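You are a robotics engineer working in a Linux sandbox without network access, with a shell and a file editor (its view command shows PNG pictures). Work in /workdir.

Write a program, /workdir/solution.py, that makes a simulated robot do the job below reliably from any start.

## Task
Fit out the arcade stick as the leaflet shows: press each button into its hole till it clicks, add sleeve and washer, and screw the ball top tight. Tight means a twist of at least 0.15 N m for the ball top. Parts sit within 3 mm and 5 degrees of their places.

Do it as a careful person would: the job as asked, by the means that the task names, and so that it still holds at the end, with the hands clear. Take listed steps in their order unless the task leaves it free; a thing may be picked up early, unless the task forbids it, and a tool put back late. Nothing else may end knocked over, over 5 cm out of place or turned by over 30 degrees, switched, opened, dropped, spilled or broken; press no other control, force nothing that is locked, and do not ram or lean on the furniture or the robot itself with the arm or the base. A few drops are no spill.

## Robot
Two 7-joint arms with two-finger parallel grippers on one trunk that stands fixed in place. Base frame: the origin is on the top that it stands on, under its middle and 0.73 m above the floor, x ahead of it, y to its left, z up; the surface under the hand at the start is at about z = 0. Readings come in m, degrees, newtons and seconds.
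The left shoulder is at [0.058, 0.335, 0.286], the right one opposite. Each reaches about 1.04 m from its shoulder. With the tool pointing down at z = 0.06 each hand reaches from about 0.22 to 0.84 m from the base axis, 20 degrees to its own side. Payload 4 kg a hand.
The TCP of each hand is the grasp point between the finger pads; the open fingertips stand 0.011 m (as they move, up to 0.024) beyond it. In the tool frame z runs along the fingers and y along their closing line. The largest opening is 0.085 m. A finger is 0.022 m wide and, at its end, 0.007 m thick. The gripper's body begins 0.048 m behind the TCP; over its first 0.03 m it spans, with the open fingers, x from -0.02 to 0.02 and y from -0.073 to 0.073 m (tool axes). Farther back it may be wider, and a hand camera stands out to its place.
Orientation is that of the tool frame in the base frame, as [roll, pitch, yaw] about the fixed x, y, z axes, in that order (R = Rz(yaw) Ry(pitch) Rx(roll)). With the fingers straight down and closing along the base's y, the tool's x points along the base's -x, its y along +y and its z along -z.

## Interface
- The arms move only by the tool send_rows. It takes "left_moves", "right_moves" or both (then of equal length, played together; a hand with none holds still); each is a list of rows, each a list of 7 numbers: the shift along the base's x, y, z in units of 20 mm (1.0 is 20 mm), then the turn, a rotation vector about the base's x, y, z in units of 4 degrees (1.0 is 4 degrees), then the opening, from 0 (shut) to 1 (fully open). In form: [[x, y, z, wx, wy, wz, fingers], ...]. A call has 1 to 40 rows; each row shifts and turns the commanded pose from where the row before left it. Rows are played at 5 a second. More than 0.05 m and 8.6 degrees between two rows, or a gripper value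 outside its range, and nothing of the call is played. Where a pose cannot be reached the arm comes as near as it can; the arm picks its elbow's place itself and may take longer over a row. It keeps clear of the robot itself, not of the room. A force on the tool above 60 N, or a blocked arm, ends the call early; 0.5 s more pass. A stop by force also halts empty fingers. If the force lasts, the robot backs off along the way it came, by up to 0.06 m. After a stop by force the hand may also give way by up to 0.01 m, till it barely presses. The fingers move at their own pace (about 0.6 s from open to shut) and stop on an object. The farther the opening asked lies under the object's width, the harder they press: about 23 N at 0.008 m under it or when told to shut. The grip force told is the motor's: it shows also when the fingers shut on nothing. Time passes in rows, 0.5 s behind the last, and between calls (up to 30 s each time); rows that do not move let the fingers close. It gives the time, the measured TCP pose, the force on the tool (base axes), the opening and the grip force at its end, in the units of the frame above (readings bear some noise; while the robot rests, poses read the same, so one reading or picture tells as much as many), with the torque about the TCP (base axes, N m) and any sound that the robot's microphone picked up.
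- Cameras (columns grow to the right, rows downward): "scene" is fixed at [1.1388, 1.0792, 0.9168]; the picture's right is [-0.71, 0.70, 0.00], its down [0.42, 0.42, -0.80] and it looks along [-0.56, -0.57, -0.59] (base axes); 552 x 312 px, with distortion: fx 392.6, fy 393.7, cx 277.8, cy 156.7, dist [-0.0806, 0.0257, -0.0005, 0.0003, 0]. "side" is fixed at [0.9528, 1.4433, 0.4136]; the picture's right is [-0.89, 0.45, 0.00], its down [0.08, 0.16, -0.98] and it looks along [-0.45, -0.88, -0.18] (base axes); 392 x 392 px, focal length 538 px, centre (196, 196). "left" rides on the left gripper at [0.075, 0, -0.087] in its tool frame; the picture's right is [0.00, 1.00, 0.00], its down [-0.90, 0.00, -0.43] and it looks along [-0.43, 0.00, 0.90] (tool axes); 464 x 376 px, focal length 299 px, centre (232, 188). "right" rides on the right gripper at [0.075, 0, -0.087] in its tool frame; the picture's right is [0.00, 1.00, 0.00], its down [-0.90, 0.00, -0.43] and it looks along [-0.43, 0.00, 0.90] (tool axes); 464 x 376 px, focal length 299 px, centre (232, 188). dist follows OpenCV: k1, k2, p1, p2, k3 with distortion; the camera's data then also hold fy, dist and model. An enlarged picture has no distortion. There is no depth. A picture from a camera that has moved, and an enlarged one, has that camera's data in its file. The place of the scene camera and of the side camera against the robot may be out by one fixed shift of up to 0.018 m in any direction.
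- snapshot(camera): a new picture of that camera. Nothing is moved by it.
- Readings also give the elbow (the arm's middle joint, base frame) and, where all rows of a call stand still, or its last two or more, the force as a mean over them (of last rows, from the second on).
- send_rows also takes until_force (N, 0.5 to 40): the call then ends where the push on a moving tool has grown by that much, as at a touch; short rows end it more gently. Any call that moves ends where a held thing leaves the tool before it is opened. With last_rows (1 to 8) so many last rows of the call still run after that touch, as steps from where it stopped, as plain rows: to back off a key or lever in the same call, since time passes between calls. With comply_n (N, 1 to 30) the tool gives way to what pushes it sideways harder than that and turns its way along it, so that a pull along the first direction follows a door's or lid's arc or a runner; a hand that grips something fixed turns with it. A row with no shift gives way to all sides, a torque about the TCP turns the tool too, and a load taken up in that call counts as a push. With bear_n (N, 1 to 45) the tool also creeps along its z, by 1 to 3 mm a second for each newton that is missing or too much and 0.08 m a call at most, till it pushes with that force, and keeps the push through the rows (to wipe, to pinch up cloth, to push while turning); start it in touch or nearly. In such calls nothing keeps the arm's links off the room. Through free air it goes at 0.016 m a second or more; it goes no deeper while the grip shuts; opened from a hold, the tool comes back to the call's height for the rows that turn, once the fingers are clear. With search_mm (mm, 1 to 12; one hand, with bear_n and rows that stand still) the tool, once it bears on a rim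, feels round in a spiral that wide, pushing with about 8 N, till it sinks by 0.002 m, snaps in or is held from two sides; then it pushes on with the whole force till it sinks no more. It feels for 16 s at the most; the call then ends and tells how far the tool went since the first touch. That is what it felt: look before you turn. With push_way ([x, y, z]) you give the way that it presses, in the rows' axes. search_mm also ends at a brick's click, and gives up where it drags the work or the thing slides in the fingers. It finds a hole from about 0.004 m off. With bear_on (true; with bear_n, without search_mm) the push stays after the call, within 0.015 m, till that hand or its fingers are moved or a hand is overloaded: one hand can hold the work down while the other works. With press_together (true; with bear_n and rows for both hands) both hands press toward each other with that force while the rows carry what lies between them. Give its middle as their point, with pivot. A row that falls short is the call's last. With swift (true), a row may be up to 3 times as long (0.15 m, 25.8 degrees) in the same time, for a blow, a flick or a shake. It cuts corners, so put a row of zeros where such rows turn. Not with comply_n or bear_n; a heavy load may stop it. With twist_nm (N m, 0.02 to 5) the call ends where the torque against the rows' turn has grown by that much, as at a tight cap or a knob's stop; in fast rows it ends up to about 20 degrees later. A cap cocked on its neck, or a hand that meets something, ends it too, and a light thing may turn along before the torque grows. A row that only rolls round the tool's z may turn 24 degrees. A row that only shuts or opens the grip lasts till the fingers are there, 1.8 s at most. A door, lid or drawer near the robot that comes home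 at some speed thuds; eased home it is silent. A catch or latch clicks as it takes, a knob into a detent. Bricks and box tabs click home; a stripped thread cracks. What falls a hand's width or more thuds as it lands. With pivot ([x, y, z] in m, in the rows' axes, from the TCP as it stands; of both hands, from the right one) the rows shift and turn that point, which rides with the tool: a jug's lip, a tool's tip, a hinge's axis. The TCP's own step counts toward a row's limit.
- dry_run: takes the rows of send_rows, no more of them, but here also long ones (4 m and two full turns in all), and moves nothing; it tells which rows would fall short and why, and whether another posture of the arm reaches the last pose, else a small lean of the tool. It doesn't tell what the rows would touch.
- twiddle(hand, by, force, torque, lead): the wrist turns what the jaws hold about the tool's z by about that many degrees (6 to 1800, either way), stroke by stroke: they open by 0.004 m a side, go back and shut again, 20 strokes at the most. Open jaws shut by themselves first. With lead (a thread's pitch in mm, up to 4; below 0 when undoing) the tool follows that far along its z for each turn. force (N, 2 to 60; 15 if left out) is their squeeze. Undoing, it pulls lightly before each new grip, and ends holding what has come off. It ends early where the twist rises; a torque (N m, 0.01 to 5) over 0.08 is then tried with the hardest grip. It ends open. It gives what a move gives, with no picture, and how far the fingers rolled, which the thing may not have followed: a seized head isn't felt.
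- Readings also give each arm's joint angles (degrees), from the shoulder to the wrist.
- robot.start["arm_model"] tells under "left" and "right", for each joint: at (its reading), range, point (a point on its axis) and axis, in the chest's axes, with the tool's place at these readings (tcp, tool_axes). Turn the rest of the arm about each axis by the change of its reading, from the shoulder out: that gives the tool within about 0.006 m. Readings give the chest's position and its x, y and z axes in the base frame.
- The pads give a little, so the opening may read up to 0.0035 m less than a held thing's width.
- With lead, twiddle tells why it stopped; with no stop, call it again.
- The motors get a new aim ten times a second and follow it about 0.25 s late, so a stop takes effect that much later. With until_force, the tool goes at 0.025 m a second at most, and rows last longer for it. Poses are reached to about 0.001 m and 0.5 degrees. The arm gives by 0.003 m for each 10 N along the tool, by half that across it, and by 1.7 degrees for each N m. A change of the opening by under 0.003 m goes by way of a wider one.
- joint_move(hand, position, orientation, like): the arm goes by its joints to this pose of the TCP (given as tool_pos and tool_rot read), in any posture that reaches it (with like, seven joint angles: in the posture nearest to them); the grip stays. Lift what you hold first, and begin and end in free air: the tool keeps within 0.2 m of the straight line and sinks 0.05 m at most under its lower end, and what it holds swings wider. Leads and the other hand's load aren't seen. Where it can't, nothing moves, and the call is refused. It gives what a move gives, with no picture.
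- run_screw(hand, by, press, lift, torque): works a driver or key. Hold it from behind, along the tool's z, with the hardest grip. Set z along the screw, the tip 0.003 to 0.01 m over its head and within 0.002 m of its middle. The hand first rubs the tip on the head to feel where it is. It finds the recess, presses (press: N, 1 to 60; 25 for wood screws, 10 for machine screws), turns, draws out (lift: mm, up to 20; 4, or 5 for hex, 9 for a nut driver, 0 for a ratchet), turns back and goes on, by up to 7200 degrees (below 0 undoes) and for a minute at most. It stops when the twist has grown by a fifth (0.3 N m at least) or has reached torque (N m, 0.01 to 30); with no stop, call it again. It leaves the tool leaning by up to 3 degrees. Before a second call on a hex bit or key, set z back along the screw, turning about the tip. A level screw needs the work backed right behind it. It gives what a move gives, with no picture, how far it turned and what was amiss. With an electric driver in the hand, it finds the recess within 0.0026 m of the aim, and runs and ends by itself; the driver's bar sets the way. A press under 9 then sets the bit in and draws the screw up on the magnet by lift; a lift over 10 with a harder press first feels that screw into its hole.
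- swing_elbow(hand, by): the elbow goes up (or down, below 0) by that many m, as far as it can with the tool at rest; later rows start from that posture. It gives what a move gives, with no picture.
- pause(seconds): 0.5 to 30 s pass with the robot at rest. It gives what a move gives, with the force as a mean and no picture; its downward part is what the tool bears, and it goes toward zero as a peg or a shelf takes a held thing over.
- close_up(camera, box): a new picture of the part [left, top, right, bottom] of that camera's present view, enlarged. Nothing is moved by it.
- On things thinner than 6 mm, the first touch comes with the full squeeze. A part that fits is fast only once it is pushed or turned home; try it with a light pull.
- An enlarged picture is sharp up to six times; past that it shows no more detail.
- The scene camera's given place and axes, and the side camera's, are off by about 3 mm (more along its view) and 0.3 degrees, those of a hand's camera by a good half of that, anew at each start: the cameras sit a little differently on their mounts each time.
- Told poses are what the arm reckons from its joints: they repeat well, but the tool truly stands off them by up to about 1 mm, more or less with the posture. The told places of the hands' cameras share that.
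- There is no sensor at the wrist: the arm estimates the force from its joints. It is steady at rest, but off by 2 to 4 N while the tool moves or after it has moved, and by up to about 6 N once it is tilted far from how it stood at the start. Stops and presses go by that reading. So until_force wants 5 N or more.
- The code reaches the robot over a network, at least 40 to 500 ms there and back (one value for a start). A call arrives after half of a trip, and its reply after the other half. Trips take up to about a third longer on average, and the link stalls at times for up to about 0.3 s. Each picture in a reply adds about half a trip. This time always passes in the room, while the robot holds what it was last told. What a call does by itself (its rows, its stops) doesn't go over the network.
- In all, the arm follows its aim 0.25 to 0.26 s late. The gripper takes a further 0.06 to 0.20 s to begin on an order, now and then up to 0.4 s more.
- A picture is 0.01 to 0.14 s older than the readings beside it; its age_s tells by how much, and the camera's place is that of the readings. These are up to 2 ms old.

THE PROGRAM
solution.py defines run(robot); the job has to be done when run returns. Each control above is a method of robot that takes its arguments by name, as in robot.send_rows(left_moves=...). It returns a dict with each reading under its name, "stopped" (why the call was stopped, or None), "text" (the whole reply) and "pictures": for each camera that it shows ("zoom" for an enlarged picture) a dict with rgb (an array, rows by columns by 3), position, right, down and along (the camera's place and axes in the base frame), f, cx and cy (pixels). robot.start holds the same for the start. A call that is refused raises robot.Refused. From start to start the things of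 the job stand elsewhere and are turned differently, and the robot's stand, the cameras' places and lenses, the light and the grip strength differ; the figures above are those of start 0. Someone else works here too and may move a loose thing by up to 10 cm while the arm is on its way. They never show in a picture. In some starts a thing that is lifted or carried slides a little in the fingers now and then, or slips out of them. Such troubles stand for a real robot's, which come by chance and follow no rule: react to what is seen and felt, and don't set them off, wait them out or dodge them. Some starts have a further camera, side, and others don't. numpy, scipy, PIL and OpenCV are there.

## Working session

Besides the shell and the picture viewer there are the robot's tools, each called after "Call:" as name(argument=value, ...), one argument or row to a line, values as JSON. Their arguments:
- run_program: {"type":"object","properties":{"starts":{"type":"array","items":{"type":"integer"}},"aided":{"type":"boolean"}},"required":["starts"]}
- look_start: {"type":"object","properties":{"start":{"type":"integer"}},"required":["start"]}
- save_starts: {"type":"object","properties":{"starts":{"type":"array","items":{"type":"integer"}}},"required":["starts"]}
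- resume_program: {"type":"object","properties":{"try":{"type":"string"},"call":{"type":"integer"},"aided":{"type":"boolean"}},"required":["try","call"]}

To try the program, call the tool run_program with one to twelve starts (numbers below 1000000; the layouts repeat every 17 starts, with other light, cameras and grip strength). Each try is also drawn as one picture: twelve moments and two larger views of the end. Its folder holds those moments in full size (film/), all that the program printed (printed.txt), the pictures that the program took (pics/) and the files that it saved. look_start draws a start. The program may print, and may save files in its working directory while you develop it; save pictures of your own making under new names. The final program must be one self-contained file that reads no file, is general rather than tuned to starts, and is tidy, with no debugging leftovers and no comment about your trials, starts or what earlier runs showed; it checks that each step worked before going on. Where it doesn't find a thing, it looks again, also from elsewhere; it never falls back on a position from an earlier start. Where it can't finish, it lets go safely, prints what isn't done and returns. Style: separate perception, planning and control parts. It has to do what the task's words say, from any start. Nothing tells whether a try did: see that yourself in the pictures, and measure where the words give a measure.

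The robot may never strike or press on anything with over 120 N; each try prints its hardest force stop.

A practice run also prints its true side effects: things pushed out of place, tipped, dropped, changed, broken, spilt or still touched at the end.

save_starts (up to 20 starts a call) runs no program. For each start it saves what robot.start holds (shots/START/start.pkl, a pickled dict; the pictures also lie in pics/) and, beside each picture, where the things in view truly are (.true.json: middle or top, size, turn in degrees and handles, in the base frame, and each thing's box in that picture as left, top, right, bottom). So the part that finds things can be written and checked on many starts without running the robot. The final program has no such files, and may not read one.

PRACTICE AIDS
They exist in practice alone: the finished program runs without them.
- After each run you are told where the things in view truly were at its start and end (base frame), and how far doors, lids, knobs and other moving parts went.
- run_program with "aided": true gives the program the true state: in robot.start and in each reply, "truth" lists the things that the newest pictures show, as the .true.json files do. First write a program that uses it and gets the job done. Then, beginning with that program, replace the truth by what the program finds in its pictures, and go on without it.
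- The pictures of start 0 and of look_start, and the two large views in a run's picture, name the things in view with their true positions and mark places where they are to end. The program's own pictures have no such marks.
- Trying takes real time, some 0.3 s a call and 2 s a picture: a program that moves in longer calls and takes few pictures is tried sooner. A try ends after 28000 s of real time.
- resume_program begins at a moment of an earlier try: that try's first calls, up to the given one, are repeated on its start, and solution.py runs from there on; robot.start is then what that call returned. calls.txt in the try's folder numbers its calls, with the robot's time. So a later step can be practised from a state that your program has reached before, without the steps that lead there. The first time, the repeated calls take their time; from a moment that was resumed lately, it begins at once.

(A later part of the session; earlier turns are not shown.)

```bash
cd /workdir && cat src/10_common.py src/20_view.py
```

```text
"""Fit out the arcade stick: nine snap-in buttons, shaft sleeve, dust washer and ball top.

The file has five parts: what the things look like, perception, planning, control and the job.
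Lengths are in metres, and angles in radians unless a name or a comment says degrees.
"""
from dataclasses import dataclass, field

import cv2
import numpy as np
from scipy import ndimage
from scipy.optimize import least_squares
from scipy.sparse.csgraph import dijkstra
from scipy.spatial.transform import Rotation

# ======================================================================================
# Geometry and the things of the job
# ======================================================================================

UP = np.array([0.0, 0.0, 1.0])


def unit(v):
    v = np.asarray(v, float)
    return v / np.maximum(np.linalg.norm(v, axis=-1, keepdims=True), 1e-12)


def length(v):
    return np.linalg.norm(v, axis=-1)


def turn(rotvec):
    """Rotation matrices from rotation vectors."""
    return Rotation.from_rotvec(rotvec).as_matrix()


def rotvec_of(matrix):
    return Rotation.from_matrix(matrix).as_rotvec()


def angle_between(a, b):
    """In degrees."""
    return np.degrees(np.arccos(np.clip(np.sum(unit(a) * unit(b), -1), -1, 1)))


def frame_about(axis):
    """A rotation whose third column is the axis."""
    z = unit(axis)
    x = unit(np.cross([0.0, 1.0, 0.0] if abs(z[2]) > 0.7 else UP, z))
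    return np.column_stack([x, np.cross(z, x), z])


def align(a, b):
    """The shortest rotation that takes direction a to direction b."""
    normal = np.cross(a, b)
    if length(normal) < 1e-9:
        normal = frame_about(a)[:, 0]
    return turn(unit(normal) * np.radians(angle_between(a, b)))


def direction(azimuth, tilt):
    """Unit vector that leans from the vertical by tilt toward azimuth (both in degrees)."""
    a, t = np.radians(azimuth), np.radians(tilt)
    return np.array([np.cos(a) * np.sin(t), np.sin(a) * np.sin(t), np.cos(t)])


@dataclass(frozen=True, eq=False)
class Pose:
    """A frame: its origin p and its axes R (columns)."""
    p: np.ndarray
    R: np.ndarray

    def to_world(self, points):
        return self.p + np.asarray(points) @ self.R.T

    def to_local(self, points):
        return (np.asarray(points) - self.p) @ self.R

    def shifted(self, by):
        return Pose(self.p + by, self.R)


@dataclass(frozen=True)
class Shape:
    """A solid of revolution. Heights run along its axis from the point where it is gripped."""
    stack: tuple        # cylinders (radius, bottom, top)
    rims: tuple         # circles that show as edges (radius, height)
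    bite: float         # how far the fingertips reach past the grip point
    lying_tilt: float   # degrees from upright when it lies on its side
    max_lean: float     # degrees that the tool may lean against its axis while fitting it

    @property
    def radius(self):
        return max(c[0] for c in self.stack)

    @property
    def bottom(self):
        return min(c[1] for c in self.stack)

    @property
    def top(self):
        return max(c[2] for c in self.stack)


def button_shape(body, flange, plunger, lying_tilt):
    return Shape(stack=((body, -0.0243, -0.002), (flange, -0.002, 0.0008), (plunger, 0.0008, 0.005)),
                 rims=((body - 0.0012, -0.026), (body, -0.0243), (flange, -0.002), (flange, 0.0008),
                       (plunger, 0.002), (plunger, 0.0045)),
                 bite=0.0045, lying_tilt=lying_tilt, max_lean=30)


BIG_BUTTON = button_shape(0.0146, 0.0165, 0.0125, 85)
START_BUTTON = button_shape(0.0116, 0.0135, 0.0095, 85)
SLEEVE = Shape(stack=((0.0063, -0.025, 0.007),), rims=((0.0063, -0.025), (0.0063, 0.006), (0.0047, 0.007)),
               bite=0.006, lying_tilt=90, max_lean=50)
WASHER = Shape(stack=((0.018, -0.001, 0.001),), rims=((0.018, -0.001), (0.018, 0.001), (0.0069, 0.001)),
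               bite=0.0035, lying_tilt=0, max_lean=20)
BALL = Shape(stack=((0.0168, -0.0158, 0.0168),), rims=(), bite=0.009, lying_tilt=90, max_lean=0)
SHAPES = dict(red=BIG_BUTTON, yellow=BIG_BUTTON, green=BIG_BUTTON, blue=BIG_BUTTON, white=BIG_BUTTON,
              start=START_BUTTON, sleeve=SLEEVE, washer=WASHER, ball=BALL)

MAT_THICKNESS = 0.006
CASE_HALF = np.array([0.145, 0.098])
CASE_HEIGHT = 0.052
PANEL_HEIGHT = MAT_THICKNESS + CASE_HEIGHT
STUD_TOP = 0.035    # over the panel

# The printed rings on the panel (x, y, radius), in the case's frame, which has z = 0 on the panel.
RINGS = np.array([[-82, 0, 29.6], [-34, 70, 15.05],
                  [-2, 14, 17.75], [34, 28, 17.75], [70, 28, 17.75], [106, 22, 17.75],
                  [-2, -25, 17.75], [34, -11, 17.75], [70, -11, 17.75], [106, -17, 17.75]]) / 1000
STICK = 0

# The leaflet's steps in order: the kind of part, its ring, and the height of its grip point when home.
STEPS = (("start", 1, 0.002),
         ("red", 2, 0.002), ("yellow", 3, 0.002), ("green", 4, 0.002), ("blue", 5, 0.002),
         ("white", 6, 0.002), ("blue", 7, 0.002), ("red", 8, 0.002), ("yellow", 9, 0.002),
         ("sleeve", STICK, 0.019), ("washer", STICK, 0.001), ("ball", STICK, 0.043))

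# The leaflet's frame lies in the middle of its lower edge, x along that edge and y toward the wall.
LEAFLET_HALF_WIDTH = 0.21
LEAFLET_TOP = np.array([0.0, 0.159, 0.265])


@dataclass(eq=False)
class Part:
    kind: str
    centre: np.ndarray      # the grip point
    axis: np.ndarray
    score: float = 0.0      # how well the model matched the picture

    @property
    def shape(self):
        return SHAPES[self.kind]

    @property
    def frame(self):
        return Pose(self.centre, frame_about(self.axis))

    @property
    def middle(self):
        return self.centre + self.axis * (self.shape.bottom + self.shape.top) / 2

    @property
    def tilt(self):
        return angle_between(self.axis, UP)

    @property
    def lowest(self):
        """Height of its lowest point."""
        if self.shape is BALL:
            return self.centre[2] - BALL.radius
        side = np.hypot(*self.axis[:2])
        return self.centre[2] + min(h * self.axis[2] - r * side for r, h in self.shape.rims)

    def in_frame(self, pose):
        return Part(self.kind, pose.to_local(self.centre), self.axis @ pose.R, self.score)

    def out_of_frame(self, pose):
        return Part(self.kind, pose.to_world(self.centre), pose.R @ self.axis, self.score)


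@dataclass
class World:
    """What is known about the table. Perception fills it in and planning reads it."""
    case: Pose = None
    leaflet: Pose = None
    loose: list = field(default_factory=list)       # parts, in the base frame
    fitted: list = field(default_factory=list)      # parts, in the case's frame
    cloth: np.ndarray = field(default_factory=lambda: np.zeros((0, 2)))     # spots covered by cloth
    level: np.ndarray = field(default_factory=lambda: np.zeros((0, 2)))     # spots seen to be bare

    def home(self, step):
        """Where the part of this step belongs."""
        kind, ring, height = step
        return Part(kind, np.array([*RINGS[ring, :2], height]), UP).out_of_frame(self.case)

    def over_case(self, points, border=0.0):
        if self.case is None:
            return np.zeros(np.shape(points)[:-1], bool)
        return (np.abs(self.case.to_local(points)[..., :2]) < CASE_HALF + border).all(-1)


# The gripper, in the tool frame.
FULL_GAP = 0.0852
FINGER_HALF_WIDTH = 0.011
CAMERA_PLACE = np.array([0.075, 0.0, -0.087])
CAMERA_AXES = np.array([[0.0, 1.0, 0.0], [-0.9021, 0.0, -0.4316], [-0.4316, 0.0, 0.9021]])


def tip_reach(gap):
    """How far the fingertips stand beyond the TCP; the fingers swing on parallel links."""
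    return np.sqrt(0.05715 ** 2 - (gap / 2 - 0.0049) ** 2) - 0.03274


def finger_boxes(gap):
    """Lower and upper corners of boxes that make up the two fingers."""
    y, z, w = gap / 2, tip_reach(gap), FINGER_HALF_WIDTH
    one = np.array([[[-w, y, z - 0.038], [w, y + 0.007, z]],
                    [[-w, y + 0.007, z - 0.04], [w, y + 0.0135, z - 0.006]],
                    [[-0.019, max(y - 0.012, 0), z - 0.075], [0.019, y + 0.032, z - 0.04]]])
    other = one.copy()
    other[:, :, 1] = -one[:, ::-1, 1]
    return np.concatenate([one, other])


# ======================================================================================
# Perception
# ======================================================================================

class View:
    """A picture with its camera. For a hand's camera, tool and gap tell where the fingers are."""

    def __init__(self, picture, mount=np.zeros(6), tool=None, gap=None):
        self.picture, self.tool, self.gap = picture, tool, gap
        self.rgb = np.asarray(picture["rgb"], np.float32)
        self.focal = np.array([picture["f"], picture.get("fy", picture["f"])])
        self.centre = np.array([picture["cx"], picture["cy"]]) - 0.5
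        self.distortion = picture.get("dist")
        self.size = np.array(self.rgb.shape[1::-1])
        self.remount(mount)

    def remount(self, mount):
        """Corrects the told place of the camera by a shift and a turn in its own axes."""
        told = np.array([self.picture[k] for k in ("right", "down", "along")])
        self.eye = self.picture["position"] + mount[:3] @ told
        self.axes = turn(mount[3:]) @ told

    def depth(self, points):
        return (points - self.eye) @ self.axes[2]

    def project(self, points):
        x = (np.asarray(points) - self.eye) @ self.axes.T
        flat = x[..., :2] / np.maximum(x[..., 2:], 1e-3)
        if self.distortion is not None:
            r2 = np.minimum(np.sum(flat ** 2, -1, keepdims=True), 1.5)
            flat = flat * (1 + self.distortion[0] * r2 + self.distortion[1] * r2 ** 2)
        return self.centre + self.focal * flat

    def rays(self, pixels):
        flat = (np.asarray(pixels) - self.centre) / self.focal
        return self.axes[2] + flat @ self.axes[:2]

    def on_plane(self, pixels, point, normal=UP):
        rays = self.rays(pixels)
        return self.eye + rays * (((point - self.eye) @ normal) / (rays @ normal))[..., None]

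    def inside(self, pixels, border=1.0):
        return ((pixels >= border) & (pixels <= self.size - 1 - border)).all(-1)

    def behind_fingers(self, points, pad=0.0):
        if self.tool is None:
            return np.zeros(np.shape(points)[:-1], bool)
        eye = self.tool.to_local(self.eye)
        way = self.tool.to_local(points) - eye + 1e-9
        hidden = np.zeros(way.shape[:-1], bool)
        for low, high in finger_boxes(self.gap):
            a, b = (low - pad - eye) / way, (high + pad - eye) / way
            hidden |= np.minimum(a, b).max(-1) < np.minimum(np.maximum(a, b).min(-1), 1)
        return hidden


def sample(image, pixels):
    """Values of an image at pixel places given as an array of shape (..., 2)."""
    flat = np.asarray(pixels, np.float32).reshape(-1, 2)
    count = len(flat)
    flat = np.resize(flat, (count // 1024 + 1, 1024, 2)) if count else np.zeros((1, 1024, 2), np.float32)
    values = cv2.remap(image, flat[..., 0], flat[..., 1], cv2.INTER_LINEAR, borderMode=cv2.BORDER_REPLICATE)
    return values.reshape((-1,) + image.shape[2:])[:count].reshape(np.shape(pixels)[:-1] + image.shape[2:])
```

```bash
cd /workdir && cat src/30_planning.py
```

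```text
# ======================================================================================
# Planning
# ======================================================================================

def spin(axis, angles):
    """Rotation matrices about one axis, for many angles."""
    k = np.cross(np.eye(3), axis)
    angles = np.asarray(angles, float)[..., None, None]
    return np.eye(3) + np.sin(angles) * k + (1 - np.cos(angles)) * (k @ k)


def apply(R, v):
    return np.einsum("...ij,...j->...i", R, v)


class Chain:
    """Kinematics of one arm, for many postures at once."""
    SWIVELS = np.radians(np.arange(-100, 101, 20))

    def __init__(self, model, chest):
        self.limits = np.radians(model["range"])
        self.points = chest.to_world(model["point"])
        self.axes = unit(model["axis"]) @ chest.R.T
        self.tcp = chest.to_world(model["tcp"])
        self.tool = chest.R @ Rotation.from_matrix(np.transpose(model["tool_axes"])).as_matrix()
        straight = self.forward(-np.radians(model["at"])[None])
        self.tcp, self.tool, self.points, self.axes = (x[0] for x in straight)
        self.signs = np.sign([a[2] if i % 2 == 0 else a[1] for i, a in enumerate(self.axes)])
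        self.shoulder = self.points[1]

    def forward(self, q):
        """TCP, tool axes, joint points and joint axes of the postures q."""
        R, t = np.tile(np.eye(3), (len(q), 1, 1)), np.zeros((len(q), 3))
        points, axes = [], []
        for i in range(7):
            points.append(R @ self.points[i] + t)
            axes.append(R @ self.axes[i])
            R = R @ spin(self.axes[i], q[:, i])
            t = points[-1] - R @ self.points[i]
        return R @ self.tcp + t, R @ self.tool, np.stack(points, 1), np.stack(axes, 1)

    def pose(self, q):
        p, R, _, _ = self.forward(q[None])
        return Pose(p[0], R[0])

    def track(self, q, p, R, steps=4):
        """Takes the postures q to the poses (p, R) by least joint motion; tells which arrive."""
        for step in range(steps + 1):
            tcp, tool, points, axes = self.forward(q)
            twist = 0.5 * np.cross(tool, R, axis=1).sum(2)
            error = np.concatenate([p - tcp, 0.3 * twist], 1)
            if step < steps:
                J = np.concatenate([np.cross(axes, tcp[:, None] - points), 0.3 * axes], 2)
                normal = J.transpose(0, 2, 1) @ J + 2e-5 * np.eye(6)
                dq = (J @ np.linalg.solve(normal, error[..., None]))[..., 0]
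                q = q + dq * np.minimum(1, 0.4 / (np.abs(dq).max(1, keepdims=True) + 1e-9))
        return q, length(error) < 5e-4

    def slack(self, q):
        """Degrees left to the nearest joint limit; a stretched elbow counts as a limit."""
        room = np.degrees(np.minimum(q - self.limits[:, 0], self.limits[:, 1] - q))
        bend = np.degrees(q[:, 3])
        room[:, 3] = np.minimum(bend - 14, 3 * (np.degrees(self.limits[3, 1]) - bend))
        return room.min(1)

    def solve(self, p, R):
        """Postures that reach the poses (p, R), and for each the number of its pose."""
        upper, fore = np.diff(self.points[[1, 3, 5], 2])
        reach = p - R[:, :, 2] * (self.tcp[2] - self.points[5, 2]) - self.shoulder
        index = np.repeat(np.flatnonzero((length(reach) > 0.22) & (length(reach) < upper + fore)),
                          len(self.SWIVELS))
        if not len(index):
            return np.zeros((0, 7)), index
        swivel = np.resize(self.SWIVELS, len(index))[:, None]
        span, n = length(reach[index])[:, None], unit(reach[index])
        side = unit(np.cross(UP, n))
        out = np.cos(swivel) * np.cross(n, side) + np.sin(swivel) * side
        along = (upper ** 2 - fore ** 2 + span ** 2) / (2 * span)
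        z = (along * n + np.sqrt(np.maximum(upper ** 2 - along ** 2, 0)) * out) / upper
        y = np.cross(out, n)
        arm = np.stack([np.cross(y, z), y, z], 2)
        bend = np.arccos(np.clip((span[:, 0] ** 2 - upper ** 2 - fore ** 2) / (2 * upper * fore), -1, 1))
        wrist = (arm @ spin([0.0, 1.0, 0.0], bend)).transpose(0, 2, 1) @ R[index] @ self.tool.T
        q = np.concatenate([np.column_stack([self._zyz(arm, a), bend, self._zyz(wrist, b)])
                            for a in (1, -1) for b in (1, -1)]) * self.signs
        index = np.tile(index, 4)
        keep = self.slack(q) > -10
        q, arrived = self.track(q[keep], p[index[keep]], R[index[keep]], 3)
        good = arrived & (self.slack(q) > 3)
        return q[good], index[keep][good]

    @staticmethod
    def _zyz(M, sign):
        return np.column_stack([np.arctan2(sign * M[:, 1, 2], sign * M[:, 0, 2]),
                                sign * np.arccos(np.clip(M[:, 2, 2], -1, 1)),
                                np.arctan2(sign * M[:, 2, 1], -sign * M[:, 2, 0])])

    def links(self, q):
        """Shoulder, elbow, wrist, the root of the gripper and the TCP of each posture."""
        tcp, tool, points, _ = self.forward(q)
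        return np.stack([points[:, 1], points[:, 3], points[:, 5], tcp - 0.11 * tool[:, :, 2], tcp], 1)


def box_distance(local, low, high):
    d = np.maximum(low - local, local - high)
    return length(np.maximum(d, 0)) + np.minimum(d.max(-1), 0)


def cylinder_distance(points, base, axis, radius, bottom, top):
    offset = points - base
    h = offset @ axis
    out = np.sqrt(np.maximum(np.einsum("...i,...i", offset, offset) - h * h, 0)) - radius
    over = np.maximum(bottom - h, h - top)
    return np.hypot(np.maximum(out, 0), np.maximum(over, 0)) + np.minimum(np.maximum(out, over), 0)


def segment_distance(points, a, b):
    t = np.clip(np.sum((points - a) * (b - a), -1) / np.sum((b - a) ** 2, -1), 0, 1)
    return length(points - a - t[..., None] * (b - a))


def part_distance(points, part):
    if part.shape is BALL:
        return length(points - part.centre) - BALL.radius
    return np.min([cylinder_distance(points, part.centre, part.axis, *c) for c in part.shape.stack], 0)


def hand_spheres(gap):
    """Spheres (x, y, z, radius) that cover the gripper and its camera, in the tool frame."""
    y, z = gap / 2, tip_reach(gap)
    finger = [(x, y + dy, z - dz, 0.0) for x in (-FINGER_HALF_WIDTH, 0.0, FINGER_HALF_WIDTH)
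              for dy, dz in ((0, 0), (0.007, 0), (0.0135, 0.007))]
    finger += [(x, y + 0.0065, z - dz, 0.007) for x in (-0.005, 0.005) for dz in (0.016, 0.026, 0.036)]
    finger += [(0, y + 0.015, z - 0.055, 0.02), (0, (y + 0.065) / 2, -0.05, 0.023), (0, 0.054, -0.078, 0.023)]
    finger = np.array(finger)
    body = [(0, 0, -0.075, 0.03), (0, 0, -0.115, 0.04), (0, 0, -0.155, 0.042), (-0.04, 0, -0.1, 0.026),
            (0.079, 0, -0.1, 0.028), (0.05, 0, -0.115, 0.016),
            (0.06, -0.028, -0.153, 0.024), (0.06, 0.028, -0.153, 0.024)]
    return np.concatenate([finger, finger * [1, -1, 1, 1], body])


def load_spheres(held):
    """Spheres that cover a held part, in the tool frame."""
    shape = held.shape
    if shape in (BALL, WASHER):
        return np.array([[*held.centre, shape.radius]])
    heights = np.linspace(shape.bottom + 0.6 * shape.radius, shape.top - 0.5 * shape.radius, 3)
    return np.array([[*(held.centre + h * held.axis), 1.15 * shape.radius] for h in heights])


class Obstacles:
    """Distance to all that one arm must not touch. Things known only roughly are padded."""

    def __init__(self, world, own, other_links, ignore=(), floor=MAT_THICKNESS):
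        self.world, self.own, self.other_links, self.floor = world, own, other_links, floor
        self.parts = [p for p in world.loose if p not in ignore]
        self.parts += [p.out_of_frame(world.case) for p in world.fitted if p not in ignore]

    def robot(self, points):
        """The post between the arms and the other arm."""
        a = self.other_links
        found = [cylinder_distance(points, np.zeros(3), UP, 0.058, 0.0, 0.09),
                 box_distance(points, np.array([-0.11, -0.04, 0.075]), np.array([0.078, 0.04, 0.125])),
                 segment_distance(points, np.array([0.0, 0.0, 0.11]), np.array([-0.24, 0.0, 1.05])) - 0.05,
                 segment_distance(points, a[0] * [1, 1, 0], a[0]) - 0.07,
                 segment_distance(points, a[0], a[1]) - 0.085, segment_distance(points, a[1], a[2]) - 0.08,
                 segment_distance(points, a[2], a[3]) - 0.075, segment_distance(points, a[3], a[4]) - 0.13]
        return np.min(found, 0)

    def room(self, points):
        """The table, the leaflet's stand, and the wall with its shelf behind the leaflet."""
        found = points[..., 2] - self.floor
        if self.world.leaflet is None:
            return found
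        local = self.world.leaflet.to_local(points)
        slope = unit(LEAFLET_TOP)
        sheet = local[..., 2] * slope[1] - local[..., 1] * slope[2]
        stand = np.max([sheet, np.abs(local[..., 0]) - LEAFLET_HALF_WIDTH, local[..., 2] - LEAFLET_TOP[2]], 0)
        shelf = box_distance(local, np.array([-9, -0.04, 0.63]), np.array([9, 9, 9]))
        brackets = box_distance(local, np.array([-9, 0.14, 0.5]), np.array([9, 9, 9]))
        return np.min([found, stand - 0.008, 0.175 - local[..., 1], shelf, brackets], 0)

    def things(self, points):
        """The case with its shaft, the parts and the cloth; beyond 0.03 m the distance is not told."""
        world, found = self.world, np.full(points.shape[:-1], np.inf)
        if world.case is not None:
            local = world.case.to_local(points)
            found = np.minimum(box_distance(local, np.r_[-CASE_HALF, -PANEL_HEIGHT], np.r_[CASE_HALF, 0]),
                               cylinder_distance(local, np.r_[RINGS[STICK, :2], 0], UP, 0.0045, 0, STUD_TOP))
        for part in self.parts:
            near = (np.abs(points - part.centre) < 0.1).all(-1)
            found[near] = np.minimum(found[near], part_distance(points[near], part))
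        low = points[..., 2] < 0.2
        if len(world.cloth) and low.any():
            hull = cv2.convexHull(world.cloth.astype(np.float32))[:, 0].astype(float)
            outward = unit(np.roll(hull, -1, 0) - hull)[:, ::-1] * [1, -1]
            outside = (points[low][:, :2] @ outward.T - np.sum(hull * outward, 1)).max(1)
            heap = np.maximum(0.45 * points[low][:, 2] + 0.9 * outside, points[low][:, 2] - 0.11)
            found[low] = np.minimum(found[low], heap + 0.006)
        return found

    def clearance(self, points, radii):
        """Least distance from each row of spheres to anything."""
        found = np.minimum(np.minimum(self.robot(points), self.room(points)), self.things(points))
        return (found - radii).min(-1)

    def hand_clearance(self, p, R, spheres):
        points = p[:, None] + np.einsum("nij,kj->nki", R, spheres[:, :3])
        column = segment_distance(points, self.own.shoulder * [1, 1, 0], self.own.shoulder) - 0.062
        return np.minimum(self.clearance(points, spheres[:, 3]), (column - spheres[:, 3]).min(-1))

    def arm_clearance(self, q):
        links = self.own.links(q)
        points = np.concatenate([links[:, [i]] + t[:, None] * (links[:, [i + 1]] - links[:, [i]])
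                                 for i, t in enumerate((np.linspace(0.3, 1, 6), np.linspace(0.2, 1, 5),
                                                        np.array([0.25, 0.5])))], 1)
        found = np.minimum(self.robot(points), self.room(points))
        found = np.minimum(found, points[..., 2] - 0.1)
        return found.min(1) - 0.048

    def posture_clearance(self, q, spheres):
        p, R, points, _ = self.own.forward(q)
        camera = p + R @ np.array([0.07, 0.0, -0.12])
        upper_arm = segment_distance(camera, points[:, 1], points[:, 3]) - 0.1
        return np.min([self.hand_clearance(p, R, spheres), self.arm_clearance(q), upper_arm], 0)


@dataclass
class Reach:
    """A way to bring the tool to a pose: the posture over it, from where it goes straight in."""
    cost: float
    hover: np.ndarray
    pose: Pose
    clearance: float


def travel_time(a, b):
    return np.degrees(np.abs(a - b)).max(-1) / 20


def rank_reaches(obstacles, q_now, p, R, back, spheres, cost=0.0, need=0.001, count=6):
    """The best ways to reach one of the poses (p, R), each from a hover at p + back."""
    chain = obstacles.own
    back, cost = np.broadcast_to(back, p.shape), np.broadcast_to(cost, len(p))
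    clear = obstacles.hand_clearance(p, R, spheres)
    index = np.flatnonzero(clear > need)
    if back.any():
        for share in (0.15, 0.35, 0.65, 1.0):
            index = index[obstacles.hand_clearance(p[index] + share * back[index], R[index], spheres) > need]
    cost = cost + 150 * np.maximum(0.012 - clear, 0)
    index = index[np.argsort(cost[index], kind="stable")]
    for batch in np.array_split(index, max(1, len(index) // 150)):
        hover, which = chain.solve(p[batch] + back[batch], R[batch])
        which = batch[which]
        if not len(which):
            continue
        q, arrived = chain.track(hover, p[which], R[which])
        slack = np.minimum(chain.slack(hover), chain.slack(q))
        room = np.minimum(obstacles.arm_clearance(hover), obstacles.arm_clearance(q))
        elbow = chain.links(q)[:, 1, 2]
        wrist = np.degrees(np.minimum(np.abs(q[:, 5]), np.abs(hover[:, 5])))
        total = (cost[which] + 0.25 * travel_time(hover, q_now) + 0.15 * np.maximum(18 - slack, 0)
                 + 40 * np.maximum(0.05 - room, 0) + 3 * np.maximum(0.58 - elbow, 0)
                 + 0.08 * np.maximum(20 - wrist, 0) + 0.5 * travel_time(hover, q))
        good = np.flatnonzero(arrived & (slack > 4) & (room > 0.004))
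        good = good[np.argsort(total[good])]
        good = good[np.sort(np.unique(which[good], return_index=True)[1])][:count]
        if len(good):
            return [Reach(total[k], hover[k], Pose(p[which[k]], R[which[k]]), clear[which[k]]) for k in good]
    return []


def tool_axes(yaw, pitch):
    """Fingers down, the camera looking toward yaw, then tipped that way by pitch (degrees)."""
    return spin(UP, np.radians(yaw)) @ spin([0.0, 1.0, 0.0], -np.radians(pitch)) @ np.diag([-1.0, 1.0, -1.0])


def plan_route(obstacles, start, goal, spheres, rng):
    """Postures that lead from start to goal along straight lines in joint space, or None."""
    chain = obstacles.own
    ends = np.array([start, goal])
    at_ends = obstacles.posture_clearance(ends, spheres)
    end_p, end_R, _, _ = chain.forward(ends)

    def is_free(a, b):
        q = np.linspace(a, b, 3 + int(np.degrees(np.abs(a - b)).max() / 1.5))
        p = chain.forward(q)[0]
        if p[:, 2].min() < min(p[0, 2], p[-1, 2]) - 0.04 or segment_distance(p, p[0], p[-1] + 1e-6).max() > 0.17:
            return False
        need = np.min([np.full(len(q), 0.014)] + [at_ends[k] - 0.002 + 0.03 * np.abs(q - ends[k]).max(1)
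                                                  for k in (0, 1)], 0)
        return (obstacles.posture_clearance(q, spheres) > need).all()

    if is_free(start, goal):
        return [goal]
    rises = np.repeat([0.03, 0.06, 0.1, 0.16], 2)
    lifted, arrived = chain.track(np.tile(ends, (4, 1)), np.tile(end_p, (4, 1)) + rises[:, None] * UP,
                                  np.tile(end_R, (4, 1, 1)), 6)
    nodes = np.concatenate([ends, lifted[arrived & (chain.slack(lifted) > 2)]])
    between = np.linspace(start, goal, 7)[1:-1]
    raised, arrived = chain.track(between, chain.forward(between)[0] * [1, 1, 0] + (end_p[:, 2].max() + 0.03) * UP,
                                  chain.forward(between)[1], 6)
    nodes = np.concatenate([nodes, between, raised[arrived & (chain.slack(raised) > 2)]])
    blocked = {(0, 1)}
    free = set()
    for spread in (0.0, 0.25, 0.5, 0.9):
        if spread:
            extra = start + rng.random((250, 1)) * (goal - start) + rng.normal(0, spread, (250, 7))
            extra = extra[(chain.slack(extra) > 5) & (chain.forward(extra)[1][:, 2, 2] < -0.3)]
            nodes = np.concatenate([nodes, extra[obstacles.posture_clearance(extra, spheres) > 0.025][:30]])
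        usable = np.r_[True, True, obstacles.posture_clearance(nodes[2:], spheres) > min(0.014, at_ends.min())]
        cost = (travel_time(nodes[:, None], nodes[None]) + 1.2) * np.outer(usable, usable)
        cost += 3 * chain.forward(nodes)[0][:, 2] * (cost > 0)
        for _ in range(120):
            for i, j in blocked:
                cost[i, j] = cost[j, i] = 0
            distance, previous = dijkstra(cost, indices=0, return_predecessors=True)
            if not np.isfinite(distance[1]):
                break
            path = [1]
            while path[0] != 0:
                path.insert(0, previous[path[0]])
            for edge in zip(path, path[1:]):
                if edge not in free and not is_free(nodes[edge[0]], nodes[edge[1]]):
                    blocked.add(edge)
                    break
                free.add(edge)
            else:
                return list(nodes[path[1:]])
    return None


def plan_views(obstacles, q_now, target, distances, gap, slant=0.0, away_from=()):
    """Ways to aim the hand's camera at a point, about slant degrees off the vertical.

    Directions of view near those in away_from are avoided.
    """
    yaw, pitch, distance = (x.ravel() for x in np.meshgrid(np.arange(0, 360, 20), np.arange(-26, 50, 12), distances))
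    R = tool_axes(yaw, pitch)
    along = R @ CAMERA_AXES[2]
    p = target - along * distance[:, None] - R @ CAMERA_PLACE
    cost = 0.05 * np.abs(angle_between(along, -UP) - slant) + 15 * np.abs(distance - distances[0])
    for other in away_from:
        cost = cost + 0.1 * np.maximum(60 - angle_between(along, other), 0)
    return rank_reaches(obstacles, q_now, p, R, np.zeros(3), hand_spheres(gap), cost, need=0.03)


def plan_parking(obstacles, q_now, work, other_shoulder):
    """Postures in which this arm is out of the other's way to the work, the best first."""
    chain = obstacles.own
    outward = np.sign(chain.shoulder[1] - other_shoulder[1])
    azimuth, radius, height, yaw = (x.ravel() for x in np.meshgrid(
        outward * np.arange(-20, 121, 20), (0.2, 0.28, 0.36), (0.25, 0.33), (-70, 0, 70, 180)))
    p = chain.shoulder * [1, 1, 0] + np.column_stack(
        [radius * np.cos(np.radians(azimuth)), radius * np.sin(np.radians(azimuth)), height])
    q, _ = chain.solve(p, tool_axes(azimuth + yaw, 0 * yaw))
    q = np.concatenate([q_now[None], q[chain.slack(q) > 8]])
    room = obstacles.posture_clearance(q, hand_spheres(FULL_GAP))
    links = chain.links(q)
    body = np.concatenate([links[:, 1:], (links[:, 1:] + links[:, :-1]) / 2], 1)[..., :2]
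    apart = np.min([segment_distance(body, other_shoulder[:2], spot[:2]).min(1) for spot in work], 0)
    cost = 0.12 * travel_time(q, q_now) - 20 * np.minimum(apart, 0.3) - 30 * np.minimum(room, 0.05)
    usable = np.flatnonzero((room > 0.02) | (np.arange(len(q)) == 0))
    return q[usable[np.argsort(cost[usable])][:8]]
```

```bash
cd /workdir && cat src/40_control.py dev/hooks.py dev/e5.py dev/fake.py dev/build.sh
```

```text
# ======================================================================================
# Control
# ======================================================================================

class Setback(Exception):
    """A step went wrong in a way that a fresh look and another try may mend."""


class Slipped(Setback):
    """The held part left the fingers."""


class Arm:
    """One arm with its gripper and camera. Rows are relative, so it keeps the commanded pose."""

    def __init__(self, robot, name):
        self.robot, self.name, self.reading = robot, name, robot.start
        chest = Pose(np.array(robot.start["chest position"]), np.transpose(robot.start["chest axes"]))
        self.chain = Chain(robot.start["arm_model"][name], chest)
        self.aim = self.pose
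        self.opening = float(np.clip(self.gap / FULL_GAP, 0, 1))
        self.mount = np.zeros(6)    # shift and turn of the camera on its mount
        self.held = None            # the part in the fingers, in the tool frame
        self.sounds = []

    @property
    def pose(self):
        axes = Rotation.from_euler("xyz", self.reading[self.name + "_tool_rot"], degrees=True)
        return Pose(np.array(self.reading[self.name + "_tool_pos"]), axes.as_matrix())

    @property
    def q(self):
        return np.radians(self.reading[self.name + "_joint angles"])

    @property
    def gap(self):
        return self.reading[self.name + "_finger_gap"]

    @property
    def force(self):
        return np.array(self.reading[self.name + "_ft_force"])

    def _take(self, reply):
        self.reading = reply
        self.sounds += [line for line in reply["text"].splitlines() if line.startswith("heard")]
        if self.held is not None and ("left the tool" in reply["text"] or self.gap < self.held.shape.radius):
            self.aim = self.pose
            raise Slipped("the part slipped out of the fingers")

    def _rows(self, start, goal, step):
        shift, twist = goal.p - start.p, np.degrees(rotvec_of(goal.R @ start.R.T))
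        count = int(np.clip(np.ceil(max(length(shift) / step, length(twist) / 6)), 1, 38))
        return [[*map(float, shift / count / 0.02), *map(float, twist / count / 4), self.opening]] * count

    def _still(self, count):
        return [[0.0] * 6 + [self.opening]] * count

    def _send(self, rows, **options):
        self._take(self.robot.send_rows(**{self.name + "_moves": rows}, **options))

    def can_move(self, goal):
        """Asks the robot whether the straight way to this pose is within its reach."""
        reply = self.robot.dry_run(**{self.name + "_moves": self._rows(self.aim, goal, 0.02)})
        return "fall short" not in reply["text"]

    def move(self, goal, step=0.025, gap=None):
        """Straight to a pose through free air."""
        if gap is not None:
            self.opening = float(np.clip(gap / FULL_GAP, 0, 1))
        self._send(self._rows(self.aim, goal, step))
        self.aim = goal
        if self.reading["stopped"] or "out of reach" in self.reading["text"]:
            self.aim = self.pose
            if length(self.pose.p - goal.p) > 0.004:
                raise Setback("the hand did not get where it was sent")

    def feel(self, goal, force=6.0, step=0.005):
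        """Straight toward a pose till something is touched; tells whether it was."""
        start = self.aim
        self._send(self._rows(start, goal, step), until_force=force)
        text, way = self.reading["text"], unit(goal.p - start.p)
        self.aim = goal
        if "out of reach" in text or (self.reading["stopped"] and "row's line" not in text):
            self.aim = self.pose
            if length(self.pose.p - goal.p) > 0.003 and not self.reading["stopped"]:
                raise Setback("the hand did not get where it was sent")
        elif self.reading["stopped"]:
            self.aim = Pose(start.p + way * ((self.pose.p - start.p) @ way), goal.R)
        return bool(self.reading["stopped"])

    def search(self, way, width_mm, force=8.0):
        """Feels round in a spiral till the held part sinks onto its place."""
        self._send(self._still(4), bear_n=force, search_mm=width_mm, push_way=[float(x) for x in way])
        self.aim = self.pose

    def set_gap(self, gap):
        """Opens or shuts the fingers and waits for them."""
        self.opening = float(np.clip(gap / FULL_GAP, 0, 1))
        self._send(self._still(3))

    def release(self, gap):
        self.held = None
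        self.set_gap(gap)

    def joint_move(self, q):
        """By the joints to a posture; tells whether the robot took the order."""
        goal = self.chain.pose(q)
        try:
            reply = self.robot.joint_move(
                hand=self.name, position=[float(x) for x in goal.p], like=[float(x) for x in np.degrees(q)],
                orientation=[float(x) for x in Rotation.from_matrix(goal.R).as_euler("xyz", degrees=True)])
        except self.robot.Refused:
            return False
        self._take(reply)
        self.aim = goal
        if reply["stopped"] or length(self.pose.p - goal.p) > 0.004:
            self.aim = self.pose
            raise Setback("the arm was stopped on its way")
        return True

    def twiddle(self, degrees, torque, lead_mm):
        """Turns what lies between the fingers; tells whether the twist rose to the torque."""
        self.held = None
        self._take(self.robot.twiddle(hand=self.name, by=degrees, torque=torque, lead=lead_mm))
        self.aim, self.opening = self.pose, float(np.clip(self.gap / FULL_GAP, 0, 1))
        return "rose to the torque" in self.reading["text"]

    def _view(self, picture):
        return View(picture, self.mount, self.pose, self.gap)

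    def snapshot(self):
        return self._view(self.robot.snapshot(camera=self.name)["pictures"][self.name])

    def close_up(self, point, half_size):
        """An enlarged picture of what lies within half_size of a point."""
        lens = self.robot.start["pictures"][self.name]
        size = np.array(lens["rgb"].shape[1::-1], float)
        x = CAMERA_AXES @ (self.pose.to_local(point) - CAMERA_PLACE)
        depth = max(x[2], 0.03)
        half = size * np.clip(lens["f"] * half_size / depth / size[1], 1 / 12, 0.45)
        middle = np.clip([lens["cx"], lens["cy"]] + lens["f"] * x[:2] / depth, half, size - half)
        box = [float(v) for v in (*(middle - half), *(middle + half))]
        return self._view(self.robot.close_up(camera=self.name, box=box)["pictures"]["zoom"])


# ---------------------------------------------------------------- dev hooks
import pickle, time as _time
np.set_printoptions(precision=4, suppress=True, linewidth=200)
NAMES = {'small start button':'start','shaft sleeve':'sleeve','dust washer':'washer','ball top':'ball'}
def true_parts(truth):
    out=[]
    for t in truth:
        k = NAMES.get(t['name'], t['name'].split()[0] if 'push button' in t['name'] else None)
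        if k: out.append((k,np.array(t['centre']),t['yaw'],t['tilt']))
    return out
def true_world(truth):
    w=World()
    for t in truth:
        if t['name']=='arcade stick case': w.case=Pose(np.r_[t['centre'][:2],PANEL_HEIGHT],turn([0,0,np.radians(t['yaw'])]))
        if t['name']=='project mat':
            R=turn([0,0,np.radians(t['yaw'])]); w.leaflet=Pose(np.r_[t['centre'][:2],0]+R@[0,0.176,0],R)
        if 't-shirt' in t['name']: w.cloth=np.array(t['corners'])[:,:2]
    for k,c,yaw,tilt in true_parts(truth):
        s=SHAPES[k]; a=direction(yaw,tilt); w.loose.append(Part(k,c-a*(s.top+s.bottom)/2,a))
    return w
class Spy:
    def __init__(s,robot):
        s.r=robot; s.start=robot.start; s.Refused=robot.Refused; s.log=[]; s.n=0; s.last=robot.start; s.npic=0; s.t0=_time.time()
        s.f=open('calls.log','w'); s.truth=robot.start.get('truth')
    def __getattr__(s,name):
        def call(**kw):
            s.n+=1; t=_time.time()
            try: r=getattr(s.r,name)(**kw)
            except s.Refused as e:
                print(s.n,name,'REFUSED',e,{k:(np.round(v,3).tolist() if k!='hand' and 'moves' not in k and k!='camera' else '') for k,v in kw.items()},file=s.f,flush=True); raise
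            if 'left_tool_pos' in r: s.last=r
            if r.get('truth'): s.truth=r['truth']
            h=kw.get('hand') or ('left' if 'left_moves' in kw else 'right' if 'right_moves' in kw else kw.get('camera'))
            txt=' / '.join(l for l in r['text'].split('\n') if not l.startswith(('t:','left_','right_','chest','left joints','right joints'))).replace('the force on the tool changed by as much as was asked; the commanded pose now lies on the row\'s line, as far along as the tool got','TOUCH')
            if 'left_tool_pos' in r and h in('left','right'):
                print(s.n,name,h[0],'t',r['t'],r[h+'_tool_pos'],r[h+'_tool_rot'],'F',r[h+'_ft_force'],'gap',r[h+'_finger_gap'],'q',[round(x) for x in r[h+'_joint angles']],{k:v for k,v in kw.items() if k in('until_force','search_mm','by')} or '',txt,file=s.f,flush=True)
            else: print(s.n,name,h,txt[:200] if name=='dry_run' else '',file=s.f,flush=True)
            for c,p in r.get('pictures',{}).items():
                cv2.imwrite(f'p{s.n:03d}.png',np.asarray(p['rgb'])[:,:,::-1])
                s.log.append(dict(n=s.n,cam=h,zoom=c=='zoom',pic={k:v for k,v in p.items() if k!='rgb'},reading={k:v for k,v in s.last.items() if k not in('pictures','truth','text','arm_model')},truth=s.truth,note=dict(NOTE)))
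            return r
        return call
    def dump(s):
        pickle.dump(dict(start={k:v for k,v in s.start.items()},pics=s.log),open('log.pkl','wb'))
NOTE={}
def run(robot):
    spy=Spy(robot)
    try: collect(spy)
    finally: spy.dump()
def collect(robot):
    w=true_world(robot.start['truth']); rng=np.random.default_rng(0)
    arms={h:Arm(robot,h) for h in('left','right')}
    def obs(a):
        o=arms['left' if a.name=='right' else 'right']; return Obstacles(w,a.chain,o.chain.links(o.q[None])[0])
    def goto(a,qs):
        for q in qs:
            if np.abs(q-a.q).max()<0.02: return True
            t=_time.time(); r=plan_route(obs(a),a.q,q,hand_spheres(a.gap),rng); print('route',None if r is None else len(r),round(_time.time()-t,2))
            if r is not None and all(a.joint_move(x) for x in r): print('  dq',np.degrees(a.q-q).round(0),'e',((a.pose.p-a.aim.p)*1000).round(1)); return True
        print('NO WAY'); return False
    L,R=arms['left'],arms['right']
    work=[p.centre for p in w.loose if length((p.centre-L.chain.shoulder)[:2])<0.7]+[w.case.p]
    goto(R,plan_parking(obs(R),R.q,work,L.chain.shoulder))
    robot.snapshot(camera='scene')
    seen=set()
    for tgt in [w.case.p,[0.42,0.15,0.02],[0.42,-0.12,0.02],[0.2,-0.05,0.02],[0.17,0.25,0.02]]:
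        t=_time.time(); rs=plan_views(obs(L),L.q,np.array(tgt),(0.4,0.35,0.46),L.gap); print('views',len(rs),round(_time.time()-t,2))
        if not goto(L,[r.hover for r in rs]): continue
        NOTE.clear(); v=L.snapshot()
        for i,p in enumerate(w.loose):
            if v.inside(v.project(p.middle),25) and not v.behind_fingers(p.middle,0.006) and i not in seen:
                seen.add(i); NOTE.update(kind=p.kind,middle=p.middle); L.close_up(p.middle+rng.normal(0,0.004,3),0.04)
    for i,p in enumerate(w.loose):
        if p.tilt>10 or p.kind in('white','sleeve'):
            rs=plan_views(obs(L),L.q,p.middle,(0.2,0.25,0.3),L.gap,25)
            if goto(L,[r.hover for r in rs]):
                NOTE.update(kind=p.kind,middle=p.middle); L.close_up(p.middle,0.03)
"""Kinematic stand-in for quick planner checks."""
import pickle,sys,numpy as np,time
def load_solution(path='/workdir/solution.py'):
    import types; m=types.ModuleType('sol'); sys.modules['sol']=m; exec(compile(open(path).read(),path,'exec'),m.__dict__); return m
def start_of(s):
    import json
    d=pickle.load(open(f'/workdir/shots/{s}/start.pkl','rb')); th={}
    import glob
    T=json.load(open(f'/workdir/shots/{s}/pics/000_scene.true.json'))['things']
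    for f in glob.glob(f'/workdir/shots/{s}/pics/*.true.json'):
        for t in json.load(open(f))['things']:
            if t['name'] not in [x['name'] for x in T]: T.append(t)
    d['truth']=T; return d
class Fake:
    class Refused(Exception): pass
    def __init__(s,S,start):
        s.S=S; s.start=start_of(start); s.r=dict(s.start); s.r['text']=''; s.r['pictures']={}
    def joint_move(s,hand,position,orientation,like):
        s.r=dict(s.r); s.r['t']+=1+np.abs(np.array(like)-s.r[hand+'_joint angles']).max()/20
        s.r[hand+'_tool_pos']=position; s.r[hand+'_tool_rot']=orientation; s.r[hand+'_joint angles']=like; return s.r
    def pic(s,c):
        if c not in('left','right'): return s.start['pictures'][c]
        S=s.S; R=S.Rotation.from_euler('xyz',s.r[c+'_tool_rot'],degrees=True).as_matrix(); A=S.CAMERA_AXES@R.T
        return dict(s.start['pictures'][c],position=s.r[c+'_tool_pos']+R@S.CAMERA_PLACE,right=A[0],down=A[1],along=A[2])
    def snapshot(s,camera): return dict(text='',pictures={camera:s.pic(camera)})
    def close_up(s,camera,box): return dict(text='',pictures={'zoom':s.pic(camera)})
#!/bin/bash
cd /workdir; cat src/*.py "$@" > solution.py
```

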